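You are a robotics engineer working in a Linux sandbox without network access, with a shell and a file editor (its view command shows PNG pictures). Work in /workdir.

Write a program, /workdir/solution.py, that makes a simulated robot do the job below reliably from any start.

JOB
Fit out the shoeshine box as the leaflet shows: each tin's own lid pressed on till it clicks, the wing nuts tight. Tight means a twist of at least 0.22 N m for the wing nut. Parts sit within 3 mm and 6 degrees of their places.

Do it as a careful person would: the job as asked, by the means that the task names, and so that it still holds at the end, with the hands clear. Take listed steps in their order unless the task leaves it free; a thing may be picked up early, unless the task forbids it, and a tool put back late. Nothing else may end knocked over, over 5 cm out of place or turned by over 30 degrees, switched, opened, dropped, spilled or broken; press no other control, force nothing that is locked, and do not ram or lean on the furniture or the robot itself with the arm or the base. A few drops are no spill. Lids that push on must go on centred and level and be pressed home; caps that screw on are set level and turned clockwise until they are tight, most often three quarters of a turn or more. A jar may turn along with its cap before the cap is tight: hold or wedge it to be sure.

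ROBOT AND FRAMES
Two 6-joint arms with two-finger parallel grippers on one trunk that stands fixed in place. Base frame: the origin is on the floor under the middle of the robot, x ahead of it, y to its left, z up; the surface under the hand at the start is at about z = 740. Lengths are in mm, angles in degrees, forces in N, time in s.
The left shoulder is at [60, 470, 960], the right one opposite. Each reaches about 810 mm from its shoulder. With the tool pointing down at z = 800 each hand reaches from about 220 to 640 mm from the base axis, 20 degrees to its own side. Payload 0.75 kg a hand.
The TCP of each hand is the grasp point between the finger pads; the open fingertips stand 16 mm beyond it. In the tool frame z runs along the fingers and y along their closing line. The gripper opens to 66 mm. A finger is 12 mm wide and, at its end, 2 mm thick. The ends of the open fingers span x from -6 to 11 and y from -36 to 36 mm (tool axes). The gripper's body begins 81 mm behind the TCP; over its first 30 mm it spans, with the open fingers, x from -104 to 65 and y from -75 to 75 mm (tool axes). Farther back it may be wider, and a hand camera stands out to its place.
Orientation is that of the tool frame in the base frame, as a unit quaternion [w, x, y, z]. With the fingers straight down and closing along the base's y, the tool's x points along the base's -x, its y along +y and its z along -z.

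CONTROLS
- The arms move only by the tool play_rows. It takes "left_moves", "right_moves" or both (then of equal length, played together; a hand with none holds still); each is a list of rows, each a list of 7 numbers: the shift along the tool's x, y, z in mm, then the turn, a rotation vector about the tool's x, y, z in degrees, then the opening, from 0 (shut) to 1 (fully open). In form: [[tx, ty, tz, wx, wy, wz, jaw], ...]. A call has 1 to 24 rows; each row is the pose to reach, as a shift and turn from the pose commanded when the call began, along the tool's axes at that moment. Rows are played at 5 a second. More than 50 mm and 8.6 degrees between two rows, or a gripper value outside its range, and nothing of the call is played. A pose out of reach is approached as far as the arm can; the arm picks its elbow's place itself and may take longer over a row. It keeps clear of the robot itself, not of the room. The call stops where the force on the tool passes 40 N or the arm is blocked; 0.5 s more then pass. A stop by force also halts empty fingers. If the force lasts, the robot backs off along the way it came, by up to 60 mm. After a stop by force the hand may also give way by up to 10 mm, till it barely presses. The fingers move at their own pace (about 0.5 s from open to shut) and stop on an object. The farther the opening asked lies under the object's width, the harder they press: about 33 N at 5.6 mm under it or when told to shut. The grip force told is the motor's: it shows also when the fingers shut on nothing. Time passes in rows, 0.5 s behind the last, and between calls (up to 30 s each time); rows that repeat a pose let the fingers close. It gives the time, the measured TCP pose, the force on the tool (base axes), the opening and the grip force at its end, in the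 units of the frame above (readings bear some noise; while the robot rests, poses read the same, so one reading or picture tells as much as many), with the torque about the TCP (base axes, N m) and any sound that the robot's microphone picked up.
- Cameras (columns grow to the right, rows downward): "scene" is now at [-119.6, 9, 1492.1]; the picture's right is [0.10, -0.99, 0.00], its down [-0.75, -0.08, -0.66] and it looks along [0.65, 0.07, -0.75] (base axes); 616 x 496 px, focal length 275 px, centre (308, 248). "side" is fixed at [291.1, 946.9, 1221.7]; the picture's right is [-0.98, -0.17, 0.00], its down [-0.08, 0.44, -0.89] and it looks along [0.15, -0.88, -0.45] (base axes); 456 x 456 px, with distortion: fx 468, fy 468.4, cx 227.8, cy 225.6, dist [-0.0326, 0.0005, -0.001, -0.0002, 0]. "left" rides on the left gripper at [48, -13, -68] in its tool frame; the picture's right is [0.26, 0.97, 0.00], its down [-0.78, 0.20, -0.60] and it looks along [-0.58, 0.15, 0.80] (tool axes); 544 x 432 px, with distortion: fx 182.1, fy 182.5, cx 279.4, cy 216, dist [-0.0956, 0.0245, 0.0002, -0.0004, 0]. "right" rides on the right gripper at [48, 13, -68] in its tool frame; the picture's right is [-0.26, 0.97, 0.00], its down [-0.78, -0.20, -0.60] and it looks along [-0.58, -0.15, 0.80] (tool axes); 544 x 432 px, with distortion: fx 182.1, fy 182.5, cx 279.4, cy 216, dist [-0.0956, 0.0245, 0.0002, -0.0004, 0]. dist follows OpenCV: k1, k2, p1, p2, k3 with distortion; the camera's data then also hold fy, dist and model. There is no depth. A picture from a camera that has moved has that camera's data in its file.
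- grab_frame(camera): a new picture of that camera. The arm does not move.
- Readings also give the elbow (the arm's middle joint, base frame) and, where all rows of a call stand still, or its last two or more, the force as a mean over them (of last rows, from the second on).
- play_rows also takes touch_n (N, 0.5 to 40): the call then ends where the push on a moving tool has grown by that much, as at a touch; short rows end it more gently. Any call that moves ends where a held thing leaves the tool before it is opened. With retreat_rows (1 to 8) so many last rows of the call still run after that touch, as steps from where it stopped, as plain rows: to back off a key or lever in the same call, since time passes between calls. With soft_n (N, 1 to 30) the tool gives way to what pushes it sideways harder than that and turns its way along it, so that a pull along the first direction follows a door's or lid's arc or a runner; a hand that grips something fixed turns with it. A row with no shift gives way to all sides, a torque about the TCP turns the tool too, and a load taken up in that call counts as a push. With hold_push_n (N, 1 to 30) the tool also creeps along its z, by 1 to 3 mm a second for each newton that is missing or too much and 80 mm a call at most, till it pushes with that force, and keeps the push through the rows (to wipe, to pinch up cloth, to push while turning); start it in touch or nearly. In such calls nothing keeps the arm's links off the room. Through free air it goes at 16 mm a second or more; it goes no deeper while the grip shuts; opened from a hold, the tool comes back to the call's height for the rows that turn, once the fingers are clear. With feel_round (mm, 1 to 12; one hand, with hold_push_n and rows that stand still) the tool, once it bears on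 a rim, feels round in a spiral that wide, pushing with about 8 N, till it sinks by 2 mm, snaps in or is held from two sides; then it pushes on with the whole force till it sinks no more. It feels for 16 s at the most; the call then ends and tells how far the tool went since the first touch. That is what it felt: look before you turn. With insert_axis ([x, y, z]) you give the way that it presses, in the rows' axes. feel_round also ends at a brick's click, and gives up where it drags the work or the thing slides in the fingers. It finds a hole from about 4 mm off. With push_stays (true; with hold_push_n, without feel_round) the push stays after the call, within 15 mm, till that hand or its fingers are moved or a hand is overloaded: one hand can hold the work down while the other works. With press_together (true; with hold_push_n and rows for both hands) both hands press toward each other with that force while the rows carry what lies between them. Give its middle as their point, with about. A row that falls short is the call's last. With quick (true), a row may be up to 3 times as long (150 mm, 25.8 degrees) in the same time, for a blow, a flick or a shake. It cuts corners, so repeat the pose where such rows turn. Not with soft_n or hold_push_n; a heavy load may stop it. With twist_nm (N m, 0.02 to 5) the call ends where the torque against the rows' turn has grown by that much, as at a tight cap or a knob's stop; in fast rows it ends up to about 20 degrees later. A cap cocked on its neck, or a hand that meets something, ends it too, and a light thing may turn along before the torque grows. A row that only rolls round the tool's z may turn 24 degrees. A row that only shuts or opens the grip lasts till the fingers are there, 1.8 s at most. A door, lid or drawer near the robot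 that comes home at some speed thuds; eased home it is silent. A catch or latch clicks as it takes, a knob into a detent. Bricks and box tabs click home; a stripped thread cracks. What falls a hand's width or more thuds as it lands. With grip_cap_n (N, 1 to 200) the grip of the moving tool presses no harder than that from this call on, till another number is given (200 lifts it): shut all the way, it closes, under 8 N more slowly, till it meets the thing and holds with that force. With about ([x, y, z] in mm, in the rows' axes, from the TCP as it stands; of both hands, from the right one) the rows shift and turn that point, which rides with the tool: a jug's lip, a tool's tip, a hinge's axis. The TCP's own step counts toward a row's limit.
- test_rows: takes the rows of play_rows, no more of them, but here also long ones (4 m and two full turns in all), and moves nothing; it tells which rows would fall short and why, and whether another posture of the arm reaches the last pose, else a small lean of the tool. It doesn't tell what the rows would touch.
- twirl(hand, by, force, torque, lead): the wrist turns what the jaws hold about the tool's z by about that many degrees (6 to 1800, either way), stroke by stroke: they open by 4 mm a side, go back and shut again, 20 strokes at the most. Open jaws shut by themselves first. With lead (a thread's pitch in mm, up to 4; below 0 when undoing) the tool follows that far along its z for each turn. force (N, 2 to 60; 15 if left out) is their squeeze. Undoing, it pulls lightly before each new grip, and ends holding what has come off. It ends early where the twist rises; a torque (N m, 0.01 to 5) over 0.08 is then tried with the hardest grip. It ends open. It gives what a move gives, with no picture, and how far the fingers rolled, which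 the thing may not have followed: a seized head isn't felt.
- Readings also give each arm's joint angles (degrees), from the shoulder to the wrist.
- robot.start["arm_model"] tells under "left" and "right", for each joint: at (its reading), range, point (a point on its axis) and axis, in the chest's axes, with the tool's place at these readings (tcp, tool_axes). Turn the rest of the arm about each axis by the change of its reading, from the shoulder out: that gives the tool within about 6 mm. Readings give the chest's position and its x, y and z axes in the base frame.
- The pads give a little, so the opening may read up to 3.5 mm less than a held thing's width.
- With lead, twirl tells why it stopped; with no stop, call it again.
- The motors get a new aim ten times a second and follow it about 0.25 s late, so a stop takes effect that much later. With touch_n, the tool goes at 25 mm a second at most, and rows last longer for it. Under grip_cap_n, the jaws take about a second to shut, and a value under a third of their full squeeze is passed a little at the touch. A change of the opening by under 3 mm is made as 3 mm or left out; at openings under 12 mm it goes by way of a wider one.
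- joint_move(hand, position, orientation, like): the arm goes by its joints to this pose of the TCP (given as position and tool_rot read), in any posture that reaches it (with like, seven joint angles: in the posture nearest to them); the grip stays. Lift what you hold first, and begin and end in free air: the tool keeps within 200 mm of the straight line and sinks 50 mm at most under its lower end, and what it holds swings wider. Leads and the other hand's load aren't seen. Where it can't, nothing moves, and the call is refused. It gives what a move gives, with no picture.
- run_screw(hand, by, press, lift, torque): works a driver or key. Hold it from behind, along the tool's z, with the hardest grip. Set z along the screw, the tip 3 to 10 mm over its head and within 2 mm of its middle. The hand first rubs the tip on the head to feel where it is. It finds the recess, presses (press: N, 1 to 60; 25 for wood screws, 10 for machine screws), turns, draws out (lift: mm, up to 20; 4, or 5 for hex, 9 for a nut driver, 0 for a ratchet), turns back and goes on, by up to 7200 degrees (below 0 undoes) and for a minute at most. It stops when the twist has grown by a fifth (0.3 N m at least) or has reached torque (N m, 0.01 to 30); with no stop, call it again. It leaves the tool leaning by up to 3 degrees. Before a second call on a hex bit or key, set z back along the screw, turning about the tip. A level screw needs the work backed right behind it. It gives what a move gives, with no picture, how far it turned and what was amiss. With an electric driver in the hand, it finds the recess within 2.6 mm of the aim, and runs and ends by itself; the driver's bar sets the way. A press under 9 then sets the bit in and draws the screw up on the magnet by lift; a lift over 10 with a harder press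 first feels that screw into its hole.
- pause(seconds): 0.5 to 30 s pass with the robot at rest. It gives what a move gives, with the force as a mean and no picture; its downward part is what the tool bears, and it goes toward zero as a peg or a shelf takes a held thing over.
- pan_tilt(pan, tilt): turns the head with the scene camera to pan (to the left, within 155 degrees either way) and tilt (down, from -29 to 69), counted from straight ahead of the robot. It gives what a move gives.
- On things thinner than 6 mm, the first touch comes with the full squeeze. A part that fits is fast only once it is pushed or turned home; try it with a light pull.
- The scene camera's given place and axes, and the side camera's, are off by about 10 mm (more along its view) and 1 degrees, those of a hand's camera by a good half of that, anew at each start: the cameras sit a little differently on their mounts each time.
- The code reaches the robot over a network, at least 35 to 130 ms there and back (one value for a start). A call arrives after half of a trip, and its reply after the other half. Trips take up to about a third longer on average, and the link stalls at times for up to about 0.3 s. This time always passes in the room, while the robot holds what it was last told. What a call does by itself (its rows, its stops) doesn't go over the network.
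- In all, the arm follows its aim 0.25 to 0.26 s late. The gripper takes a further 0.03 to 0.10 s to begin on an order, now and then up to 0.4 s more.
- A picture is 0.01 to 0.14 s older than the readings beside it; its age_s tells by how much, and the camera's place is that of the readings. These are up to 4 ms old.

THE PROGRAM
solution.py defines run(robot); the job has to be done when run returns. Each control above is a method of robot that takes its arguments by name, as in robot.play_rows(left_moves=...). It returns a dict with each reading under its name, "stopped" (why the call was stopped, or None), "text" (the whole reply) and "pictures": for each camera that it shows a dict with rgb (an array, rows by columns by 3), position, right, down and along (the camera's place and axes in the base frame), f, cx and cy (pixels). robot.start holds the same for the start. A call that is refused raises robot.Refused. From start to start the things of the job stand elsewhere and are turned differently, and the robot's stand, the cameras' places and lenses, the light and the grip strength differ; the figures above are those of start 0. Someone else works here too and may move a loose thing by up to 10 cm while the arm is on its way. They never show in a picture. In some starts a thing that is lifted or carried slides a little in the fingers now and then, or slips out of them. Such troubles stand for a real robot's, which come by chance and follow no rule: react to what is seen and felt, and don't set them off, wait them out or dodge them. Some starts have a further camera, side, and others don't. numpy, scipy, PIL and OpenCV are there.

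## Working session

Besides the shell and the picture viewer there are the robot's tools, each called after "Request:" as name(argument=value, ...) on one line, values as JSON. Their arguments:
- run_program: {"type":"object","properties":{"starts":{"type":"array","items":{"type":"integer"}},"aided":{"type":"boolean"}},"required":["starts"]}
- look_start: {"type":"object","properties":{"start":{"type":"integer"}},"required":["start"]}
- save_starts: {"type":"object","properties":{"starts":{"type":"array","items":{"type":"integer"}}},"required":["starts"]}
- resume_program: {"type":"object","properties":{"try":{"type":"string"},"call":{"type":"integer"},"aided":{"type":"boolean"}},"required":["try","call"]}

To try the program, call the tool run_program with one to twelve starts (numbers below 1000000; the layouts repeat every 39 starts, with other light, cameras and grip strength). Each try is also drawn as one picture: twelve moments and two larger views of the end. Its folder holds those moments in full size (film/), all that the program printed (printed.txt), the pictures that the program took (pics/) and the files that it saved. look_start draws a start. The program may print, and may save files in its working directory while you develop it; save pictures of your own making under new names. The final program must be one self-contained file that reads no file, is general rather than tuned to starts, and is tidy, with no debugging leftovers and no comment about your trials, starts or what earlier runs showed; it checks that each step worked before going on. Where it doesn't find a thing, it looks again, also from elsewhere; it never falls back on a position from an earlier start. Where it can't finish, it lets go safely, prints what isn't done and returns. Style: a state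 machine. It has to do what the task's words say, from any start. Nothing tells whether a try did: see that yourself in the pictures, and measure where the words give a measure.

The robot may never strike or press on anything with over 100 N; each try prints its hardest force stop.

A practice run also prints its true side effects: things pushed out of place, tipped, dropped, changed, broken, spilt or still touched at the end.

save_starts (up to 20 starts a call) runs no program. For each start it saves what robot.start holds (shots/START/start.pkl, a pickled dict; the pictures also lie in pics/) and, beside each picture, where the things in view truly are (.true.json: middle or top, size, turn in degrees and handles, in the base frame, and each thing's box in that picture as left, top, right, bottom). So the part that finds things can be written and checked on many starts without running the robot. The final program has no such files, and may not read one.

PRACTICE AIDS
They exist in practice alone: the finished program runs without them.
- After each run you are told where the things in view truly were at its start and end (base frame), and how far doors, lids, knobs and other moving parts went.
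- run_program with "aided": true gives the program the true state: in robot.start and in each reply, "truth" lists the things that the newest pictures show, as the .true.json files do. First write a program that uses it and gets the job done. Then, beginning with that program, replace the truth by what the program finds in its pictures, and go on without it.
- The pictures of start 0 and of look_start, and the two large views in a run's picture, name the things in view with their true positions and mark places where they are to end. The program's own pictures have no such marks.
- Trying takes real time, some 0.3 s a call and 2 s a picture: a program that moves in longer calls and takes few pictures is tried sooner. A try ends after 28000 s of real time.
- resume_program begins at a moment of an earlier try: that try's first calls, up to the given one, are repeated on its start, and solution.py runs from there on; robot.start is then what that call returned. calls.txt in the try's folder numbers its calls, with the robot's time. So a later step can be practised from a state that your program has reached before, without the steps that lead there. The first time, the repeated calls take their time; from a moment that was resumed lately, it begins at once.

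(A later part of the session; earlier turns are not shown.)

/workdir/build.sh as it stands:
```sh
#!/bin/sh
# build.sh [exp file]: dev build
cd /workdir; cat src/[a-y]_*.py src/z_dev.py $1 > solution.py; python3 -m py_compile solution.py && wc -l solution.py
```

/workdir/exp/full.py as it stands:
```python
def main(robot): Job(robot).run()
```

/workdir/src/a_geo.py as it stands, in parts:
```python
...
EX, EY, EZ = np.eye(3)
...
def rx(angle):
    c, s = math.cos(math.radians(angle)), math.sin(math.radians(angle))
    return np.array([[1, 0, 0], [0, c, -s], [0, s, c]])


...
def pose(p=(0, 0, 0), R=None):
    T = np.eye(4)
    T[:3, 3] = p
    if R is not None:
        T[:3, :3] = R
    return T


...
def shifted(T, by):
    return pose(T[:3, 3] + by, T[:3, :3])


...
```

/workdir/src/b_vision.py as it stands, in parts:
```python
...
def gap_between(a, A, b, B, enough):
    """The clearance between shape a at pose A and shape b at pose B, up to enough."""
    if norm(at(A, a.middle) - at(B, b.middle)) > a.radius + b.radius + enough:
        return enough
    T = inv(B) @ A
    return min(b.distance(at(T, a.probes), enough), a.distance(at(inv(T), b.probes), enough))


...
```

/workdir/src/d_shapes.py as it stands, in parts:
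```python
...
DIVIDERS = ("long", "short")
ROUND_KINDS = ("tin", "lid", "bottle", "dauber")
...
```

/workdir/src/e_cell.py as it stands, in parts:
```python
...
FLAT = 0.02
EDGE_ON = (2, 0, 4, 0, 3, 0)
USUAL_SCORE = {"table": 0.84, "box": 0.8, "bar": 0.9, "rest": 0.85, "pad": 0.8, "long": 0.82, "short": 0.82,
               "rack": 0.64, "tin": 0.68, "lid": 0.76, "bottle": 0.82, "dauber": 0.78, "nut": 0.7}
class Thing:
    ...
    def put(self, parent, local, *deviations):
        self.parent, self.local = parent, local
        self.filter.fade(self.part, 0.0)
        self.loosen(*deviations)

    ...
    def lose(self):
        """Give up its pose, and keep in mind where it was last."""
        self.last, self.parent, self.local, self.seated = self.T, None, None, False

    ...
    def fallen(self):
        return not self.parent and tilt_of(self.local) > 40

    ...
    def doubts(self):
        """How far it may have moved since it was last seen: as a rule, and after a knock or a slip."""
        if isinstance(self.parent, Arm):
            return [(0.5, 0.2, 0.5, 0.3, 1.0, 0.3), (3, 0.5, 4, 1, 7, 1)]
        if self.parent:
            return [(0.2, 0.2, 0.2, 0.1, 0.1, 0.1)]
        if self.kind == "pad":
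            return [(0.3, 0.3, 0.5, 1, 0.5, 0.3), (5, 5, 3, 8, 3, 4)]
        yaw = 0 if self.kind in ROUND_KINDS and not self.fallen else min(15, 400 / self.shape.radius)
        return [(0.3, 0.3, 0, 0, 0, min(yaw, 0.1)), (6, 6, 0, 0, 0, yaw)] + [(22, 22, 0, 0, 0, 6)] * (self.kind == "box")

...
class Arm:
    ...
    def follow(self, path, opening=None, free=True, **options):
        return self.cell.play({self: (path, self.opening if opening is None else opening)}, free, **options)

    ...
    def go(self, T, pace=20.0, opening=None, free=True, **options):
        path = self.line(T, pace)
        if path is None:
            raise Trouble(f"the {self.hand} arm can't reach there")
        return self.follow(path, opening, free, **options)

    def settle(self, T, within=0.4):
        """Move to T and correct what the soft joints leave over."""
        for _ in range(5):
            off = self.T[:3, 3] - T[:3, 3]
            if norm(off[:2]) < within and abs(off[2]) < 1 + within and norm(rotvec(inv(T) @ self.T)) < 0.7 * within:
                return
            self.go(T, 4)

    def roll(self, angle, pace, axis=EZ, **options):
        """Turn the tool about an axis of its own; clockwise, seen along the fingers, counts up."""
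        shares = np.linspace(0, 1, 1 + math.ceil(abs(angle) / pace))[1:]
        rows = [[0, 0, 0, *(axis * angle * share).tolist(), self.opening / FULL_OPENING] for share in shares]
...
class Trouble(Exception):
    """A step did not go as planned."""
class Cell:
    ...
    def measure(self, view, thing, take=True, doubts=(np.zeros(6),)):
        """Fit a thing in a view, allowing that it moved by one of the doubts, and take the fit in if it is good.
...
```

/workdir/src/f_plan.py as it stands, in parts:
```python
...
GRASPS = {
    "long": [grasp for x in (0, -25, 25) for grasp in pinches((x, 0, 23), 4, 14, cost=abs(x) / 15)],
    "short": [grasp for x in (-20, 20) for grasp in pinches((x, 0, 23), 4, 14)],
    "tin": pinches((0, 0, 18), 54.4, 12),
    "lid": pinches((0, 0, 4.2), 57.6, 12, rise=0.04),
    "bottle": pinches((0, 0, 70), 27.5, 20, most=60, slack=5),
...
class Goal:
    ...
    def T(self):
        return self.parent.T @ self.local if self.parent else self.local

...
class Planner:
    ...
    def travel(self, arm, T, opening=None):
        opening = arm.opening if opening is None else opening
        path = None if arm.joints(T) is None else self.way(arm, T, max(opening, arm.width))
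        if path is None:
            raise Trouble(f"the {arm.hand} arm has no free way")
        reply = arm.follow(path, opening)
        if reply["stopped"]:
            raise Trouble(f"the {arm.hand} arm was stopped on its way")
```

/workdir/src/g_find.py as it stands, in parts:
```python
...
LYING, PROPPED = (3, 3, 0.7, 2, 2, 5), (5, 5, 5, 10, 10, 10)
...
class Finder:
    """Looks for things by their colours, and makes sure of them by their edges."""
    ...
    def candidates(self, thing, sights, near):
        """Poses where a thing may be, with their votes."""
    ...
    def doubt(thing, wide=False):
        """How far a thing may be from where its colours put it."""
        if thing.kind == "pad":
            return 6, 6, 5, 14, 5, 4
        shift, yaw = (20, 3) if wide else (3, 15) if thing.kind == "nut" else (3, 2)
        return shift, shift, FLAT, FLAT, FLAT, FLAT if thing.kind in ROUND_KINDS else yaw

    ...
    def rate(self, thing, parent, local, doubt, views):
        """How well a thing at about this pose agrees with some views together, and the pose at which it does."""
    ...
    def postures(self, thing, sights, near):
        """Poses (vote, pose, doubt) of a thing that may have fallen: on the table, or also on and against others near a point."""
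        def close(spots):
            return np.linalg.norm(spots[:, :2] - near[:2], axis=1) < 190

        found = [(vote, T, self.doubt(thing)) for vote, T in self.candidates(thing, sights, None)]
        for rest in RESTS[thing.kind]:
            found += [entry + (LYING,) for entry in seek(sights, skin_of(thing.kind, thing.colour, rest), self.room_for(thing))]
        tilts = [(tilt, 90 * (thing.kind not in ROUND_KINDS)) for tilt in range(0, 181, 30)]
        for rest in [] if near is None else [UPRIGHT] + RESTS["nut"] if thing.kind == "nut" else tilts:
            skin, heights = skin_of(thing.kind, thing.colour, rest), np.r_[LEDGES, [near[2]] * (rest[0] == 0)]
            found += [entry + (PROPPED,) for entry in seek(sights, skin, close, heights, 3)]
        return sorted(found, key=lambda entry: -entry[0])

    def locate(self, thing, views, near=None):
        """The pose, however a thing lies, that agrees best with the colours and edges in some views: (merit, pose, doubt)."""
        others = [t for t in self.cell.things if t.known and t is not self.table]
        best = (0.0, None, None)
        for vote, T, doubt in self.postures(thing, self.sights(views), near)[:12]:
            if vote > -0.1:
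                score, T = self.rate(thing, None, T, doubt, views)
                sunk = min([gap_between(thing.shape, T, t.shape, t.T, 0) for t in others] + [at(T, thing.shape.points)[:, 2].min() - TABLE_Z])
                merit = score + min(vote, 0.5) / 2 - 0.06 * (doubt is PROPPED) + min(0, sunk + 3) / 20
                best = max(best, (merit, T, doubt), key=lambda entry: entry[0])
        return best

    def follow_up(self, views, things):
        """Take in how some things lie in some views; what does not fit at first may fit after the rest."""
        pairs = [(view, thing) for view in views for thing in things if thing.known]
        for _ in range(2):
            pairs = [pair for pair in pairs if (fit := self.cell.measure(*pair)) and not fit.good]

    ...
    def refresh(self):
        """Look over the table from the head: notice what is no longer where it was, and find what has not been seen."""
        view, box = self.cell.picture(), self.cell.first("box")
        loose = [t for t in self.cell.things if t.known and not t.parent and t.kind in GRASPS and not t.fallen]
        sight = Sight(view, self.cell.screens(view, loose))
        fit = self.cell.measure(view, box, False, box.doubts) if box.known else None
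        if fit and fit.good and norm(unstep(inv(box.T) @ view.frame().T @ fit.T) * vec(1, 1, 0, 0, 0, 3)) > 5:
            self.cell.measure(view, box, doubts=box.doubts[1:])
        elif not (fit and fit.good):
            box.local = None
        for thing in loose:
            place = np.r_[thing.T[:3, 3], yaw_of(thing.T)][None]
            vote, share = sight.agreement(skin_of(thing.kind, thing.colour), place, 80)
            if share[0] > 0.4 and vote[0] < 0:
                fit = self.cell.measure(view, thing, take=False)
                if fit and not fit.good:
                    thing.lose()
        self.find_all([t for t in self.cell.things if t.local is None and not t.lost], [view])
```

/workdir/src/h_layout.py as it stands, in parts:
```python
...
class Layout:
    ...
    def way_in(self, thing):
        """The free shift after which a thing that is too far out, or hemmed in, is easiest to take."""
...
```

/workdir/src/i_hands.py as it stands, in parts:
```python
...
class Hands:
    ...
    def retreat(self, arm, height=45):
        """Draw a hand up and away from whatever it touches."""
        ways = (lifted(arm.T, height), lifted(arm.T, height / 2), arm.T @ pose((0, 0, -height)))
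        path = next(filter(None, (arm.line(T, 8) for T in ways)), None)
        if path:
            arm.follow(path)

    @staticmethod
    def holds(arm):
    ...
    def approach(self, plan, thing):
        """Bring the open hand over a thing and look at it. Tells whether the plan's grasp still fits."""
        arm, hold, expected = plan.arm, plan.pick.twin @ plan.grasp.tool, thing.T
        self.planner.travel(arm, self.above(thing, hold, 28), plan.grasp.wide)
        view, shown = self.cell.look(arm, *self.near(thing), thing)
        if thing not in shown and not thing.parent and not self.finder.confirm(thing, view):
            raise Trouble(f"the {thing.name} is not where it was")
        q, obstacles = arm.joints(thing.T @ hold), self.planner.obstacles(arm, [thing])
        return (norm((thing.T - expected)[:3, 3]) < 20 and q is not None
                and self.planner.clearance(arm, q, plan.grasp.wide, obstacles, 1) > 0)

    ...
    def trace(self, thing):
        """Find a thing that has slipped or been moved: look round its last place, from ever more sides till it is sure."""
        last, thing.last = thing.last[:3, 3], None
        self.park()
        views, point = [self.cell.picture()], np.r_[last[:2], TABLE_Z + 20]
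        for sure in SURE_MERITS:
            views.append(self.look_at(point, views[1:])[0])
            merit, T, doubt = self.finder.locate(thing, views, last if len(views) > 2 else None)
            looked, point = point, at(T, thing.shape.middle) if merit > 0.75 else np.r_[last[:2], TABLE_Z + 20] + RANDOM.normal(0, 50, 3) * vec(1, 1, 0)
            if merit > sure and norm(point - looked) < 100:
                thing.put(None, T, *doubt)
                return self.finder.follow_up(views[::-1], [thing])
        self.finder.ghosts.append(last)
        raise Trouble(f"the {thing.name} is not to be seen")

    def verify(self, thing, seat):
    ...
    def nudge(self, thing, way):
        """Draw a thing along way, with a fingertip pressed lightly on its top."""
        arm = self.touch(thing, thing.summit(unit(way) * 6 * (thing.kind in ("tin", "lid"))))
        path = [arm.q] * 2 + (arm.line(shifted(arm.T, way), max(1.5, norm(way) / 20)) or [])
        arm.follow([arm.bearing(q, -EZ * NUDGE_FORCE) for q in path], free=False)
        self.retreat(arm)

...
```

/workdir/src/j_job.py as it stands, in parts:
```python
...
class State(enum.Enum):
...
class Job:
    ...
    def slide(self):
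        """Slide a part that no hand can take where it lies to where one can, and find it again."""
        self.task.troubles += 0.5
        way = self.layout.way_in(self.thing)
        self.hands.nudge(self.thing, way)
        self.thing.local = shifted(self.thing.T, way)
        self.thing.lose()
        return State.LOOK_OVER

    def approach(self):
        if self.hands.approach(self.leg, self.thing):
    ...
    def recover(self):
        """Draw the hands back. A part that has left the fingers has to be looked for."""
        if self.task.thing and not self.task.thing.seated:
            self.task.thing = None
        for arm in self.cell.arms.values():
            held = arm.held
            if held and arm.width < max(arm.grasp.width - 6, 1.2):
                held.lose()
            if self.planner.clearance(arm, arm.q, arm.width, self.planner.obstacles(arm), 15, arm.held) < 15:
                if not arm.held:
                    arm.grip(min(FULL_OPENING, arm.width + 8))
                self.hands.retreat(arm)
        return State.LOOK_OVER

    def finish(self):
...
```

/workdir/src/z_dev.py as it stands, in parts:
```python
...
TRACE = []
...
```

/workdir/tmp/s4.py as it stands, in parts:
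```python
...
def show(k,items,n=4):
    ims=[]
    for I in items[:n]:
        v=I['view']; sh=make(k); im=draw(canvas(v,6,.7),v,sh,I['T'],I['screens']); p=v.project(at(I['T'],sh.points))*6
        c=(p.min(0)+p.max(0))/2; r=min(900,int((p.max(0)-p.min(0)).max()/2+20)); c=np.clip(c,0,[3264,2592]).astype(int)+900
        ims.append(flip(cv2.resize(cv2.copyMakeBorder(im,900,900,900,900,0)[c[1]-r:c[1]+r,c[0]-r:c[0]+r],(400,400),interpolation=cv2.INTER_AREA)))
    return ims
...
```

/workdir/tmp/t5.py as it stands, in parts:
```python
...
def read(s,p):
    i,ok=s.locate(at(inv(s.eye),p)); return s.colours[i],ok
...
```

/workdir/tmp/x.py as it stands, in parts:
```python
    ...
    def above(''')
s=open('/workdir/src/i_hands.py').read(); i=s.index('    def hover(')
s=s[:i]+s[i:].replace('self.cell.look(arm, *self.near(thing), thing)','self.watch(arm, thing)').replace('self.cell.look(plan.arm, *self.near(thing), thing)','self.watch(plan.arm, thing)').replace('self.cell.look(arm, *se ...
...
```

View /workdir/tmp/a.png

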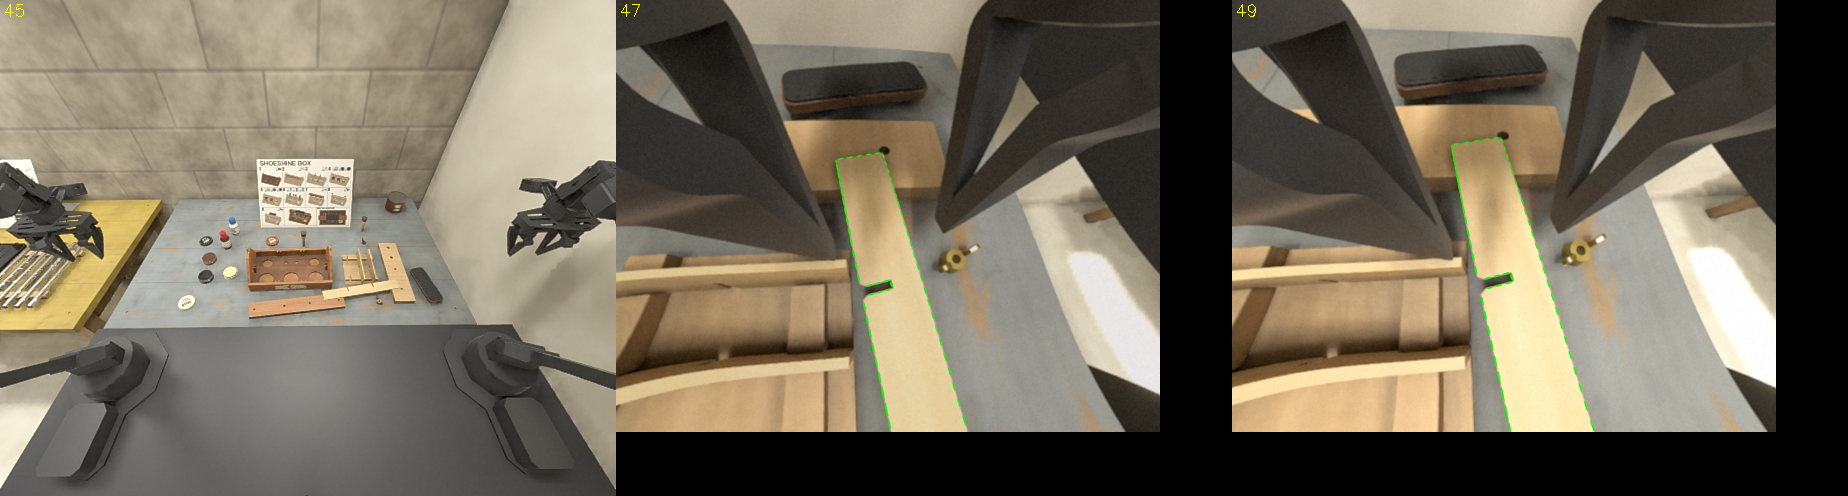

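```bash
cd /workdir
cat > tmp/e1.py <<'EOF'
from tmp.ed import *
sub('src/e_cell.py','''EDGE_ON = (2, 0, 4, 0, 3, 0)
''','''EDGE_ON, LEANING = (2, 0, 4, 0, 3, 0), (10, 1.5, FLAT, 7, FLAT, 1.5)
''')
sub('src/e_cell.py','''        yaw = 0 if self.kind in ROUND_KINDS and not self.fallen else min(15, 400 / self.shape.radius)
''','''        if self.kind in DIVIDERS and not self.fallen:
            return [(0.3, 0.3, 0, 0.3, 0, 0.1), (6, 6, 0, 0, 0, 3), LEANING]
        yaw = 0 if self.kind in ROUND_KINDS and not self.fallen else min(15, 400 / self.shape.radius)
''')
sub('src/e_cell.py','''            if reply["stopped"]:
                break
        return reply
''','''            if reply["stopped"]:
                break
        if free and reply["stopped"] and not options:
            raise Trouble("a hand has met something on its way")
        return reply
''')
sub('src/e_cell.py','''            self.go(T, 4)

''','''            self.go(T, 4)
            if self.T[2, 3] - T[2, 3] > 5 and self.force[2] > 15:
                raise Trouble(f"the {self.hand} hand bears on something")

''')
sub('src/f_plan.py','''        reply = arm.follow(path, opening)
        if reply["stopped"]:
            raise Trouble(f"the {arm.hand} arm was stopped on its way")
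''','''        arm.follow(path, opening)
''')
sub('src/g_find.py','''        found = [(vote, T, self.doubt(thing)) for vote, T in self.candidates(thing, sights, None)]
''','''        found = [(vote, T, self.doubt(thing)) for vote, T in self.candidates(thing, sights, None)]
        if thing.kind in DIVIDERS:
            found = [(1.0, T, LEANING) for _, T, _ in found]
''')
sub('src/g_find.py','''                merit = score + min(vote, 0.5) / 2''','''                merit = score + min(vote, 0.3 if doubt is LEANING else 0.5) / 2''')
sub('src/g_find.py','''    def follow_up(self, views, things):
''','''    def turn_over(self, thing, views):
        """A fallen divider looks much the same either way up: turn it if its notches say so. Tells whether they did."""
        if thing.kind not in DIVIDERS or not thing.fallen:
            return False
        ways = (thing.local, thing.local @ pose(EZ * thing.shape.high[2], rx(180)))
        kept, turned = (self.rate(thing, None, way, LYING, views) for way in ways)
        if turned[0] > kept[0] + 0.02:
            thing.put(None, turned[1], *LYING)
            self.follow_up(views, [thing])
        return turned[0] > kept[0] + 0.02

    def look_round(self, fallen, views):
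        """What has fallen may have knocked its neighbours: follow them up, and give up those that don't show."""
        for thing in self.cell.things:
            if thing.known and not thing.parent and thing.kind in GRASPS and thing is not fallen:
                if gap_between(thing.shape, thing.T, fallen.shape, fallen.T, 100) < 100:
                    fits = [fit for view in views if view.arm and (fit := self.cell.measure(view, thing, doubts=thing.doubts))]
                    if len(fits) > 1 and not any(fit.good for fit in fits):
                        thing.lose()

    def follow_up(self, views, things):
''')
sub('src/g_find.py','''                fit = self.cell.measure(view, thing, take=False)
                if fit and not fit.good:
                    thing.lose()
''','''                fit = self.cell.measure(view, thing, take=False)
                if fit and not fit.good:
                    thing.lose()
''')
sub('src/i_hands.py','''            raise Trouble(f"the {thing.name} is not where it was")
        q, obstacles''','''            raise Trouble(f"the {thing.name} is not where it was")
        self.finder.turn_over(thing, [view])
        q, obstacles''')
sub('src/i_hands.py','''                return self.finder.follow_up(views[::-1], [thing])
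''','''                self.finder.follow_up(views[::-1], [thing])
                self.finder.turn_over(thing, views)
                return self.finder.look_round(thing, views)
''')
sub('src/j_job.py','''        way = self.layout.way_in(self.thing)
        self.hands.nudge(self.thing, way)
        self.thing.local = shifted(self.thing.T, way)
        self.thing.lose()
''','''        way = self.layout.way_in(self.thing)
        try:
            self.hands.nudge(self.thing, way)
            self.thing.local = shifted(self.thing.T, way)
        finally:
            self.thing.lose()
''')
EOF
./py tmp/e1.py && grep -n "\.go(\|\.follow(\|cell.play(" src/i_hands.py src/j_job.py | grep -v "free=False" | cut -c1-150
```

```text
src/i_hands.py:35:            arm.follow(path)
src/i_hands.py:100:        arm.go(self.above(thing, hold, 9), 10)
src/i_hands.py:104:            arm.go(raised(thing.T @ hold, 6), 5)
src/i_hands.py:108:            arm.go(thing.T @ hold, 7)
src/i_hands.py:113:        arm.go(raised(arm.T, lift), 5)
src/i_hands.py:131:            taker.go(tool(back), 5)
src/i_hands.py:136:        idle.go(idle.T @ pose((0, 0, -55)), 5)
src/i_hands.py:164:        arm.go(raised(place, 6) @ inv(thing.local), 6)
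src/i_hands.py:179:                arm.go(raised(tool, 6), 6)
src/i_hands.py:202:            arm.go(aim(height, swing), 5)
src/i_hands.py:225:                arm.follow([arm.q] * 2, hold_push_n=FEEL_PUSH[thing.kind], feel_round=3, insert_axis=(-arm.T[2, :3]).tolist())
src/i_hands.py:230:            arm.go(raised(arm.T, entry + 4 - self.height(thing, seat)), 3)
src/i_hands.py:259:            arm.go(raised(arm.T, entry + 8 - self.height(divider, seat)), 3)
src/i_hands.py:341:        arm.go(raised(ground.T @ tool, 6), 7)
src/i_hands.py:452:        arm.go(tool(22), 8)
src/i_hands.py:454:        arm.go(tool(0), 6)
src/i_hands.py:475:        self.cell.play({near: (self.layout.stud_path(near, near_x, poses, leans), SHUT),
src/i_hands.py:478:        self.cell.play({arm: ([arm.q], 30) for arm in (near, far)}, False)
src/j_job.py:98:        self.cell.play({arm: (path + path[-1:] * (length - len(path)), FULL_OPENING) for arm, path in paths.items()})
src/j_job.py:103:                arm.follow(self.planner.sweep(arm, arm.q, arm.joints(T)))
src/j_job.py:105:            arm.follow(self.planner.sweep(arm, arm.q, paths[arm][-1]))
```

```bash
cd /workdir && cat > tmp/e1.py <<'EOF'
from tmp.ed import *
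sub('src/e_cell.py','''            raise Trouble("a hand has met something on its way")
''','''            raise Trouble(f"a move was cut short: {reply['stopped']}")
''')
sub('src/i_hands.py','''        if path:
            arm.follow(path)
''','''        if path:
            with contextlib.suppress(Trouble):
                arm.follow(path)
''')
sub('src/j_job.py','''                self.hands.retreat(arm)
        return State.LOOK_OVER
''','''                self.hands.retreat(arm)
        return State.LOOK_OVER if self.finder.table.known else State.SURVEY
''')
EOF
./py tmp/e1.py && ./build.sh "exp/dbg.py exp/full.py" && ./py -c "import ast;ast.parse(open('solution.py').read())"
```

```text
3274 solution.py
```

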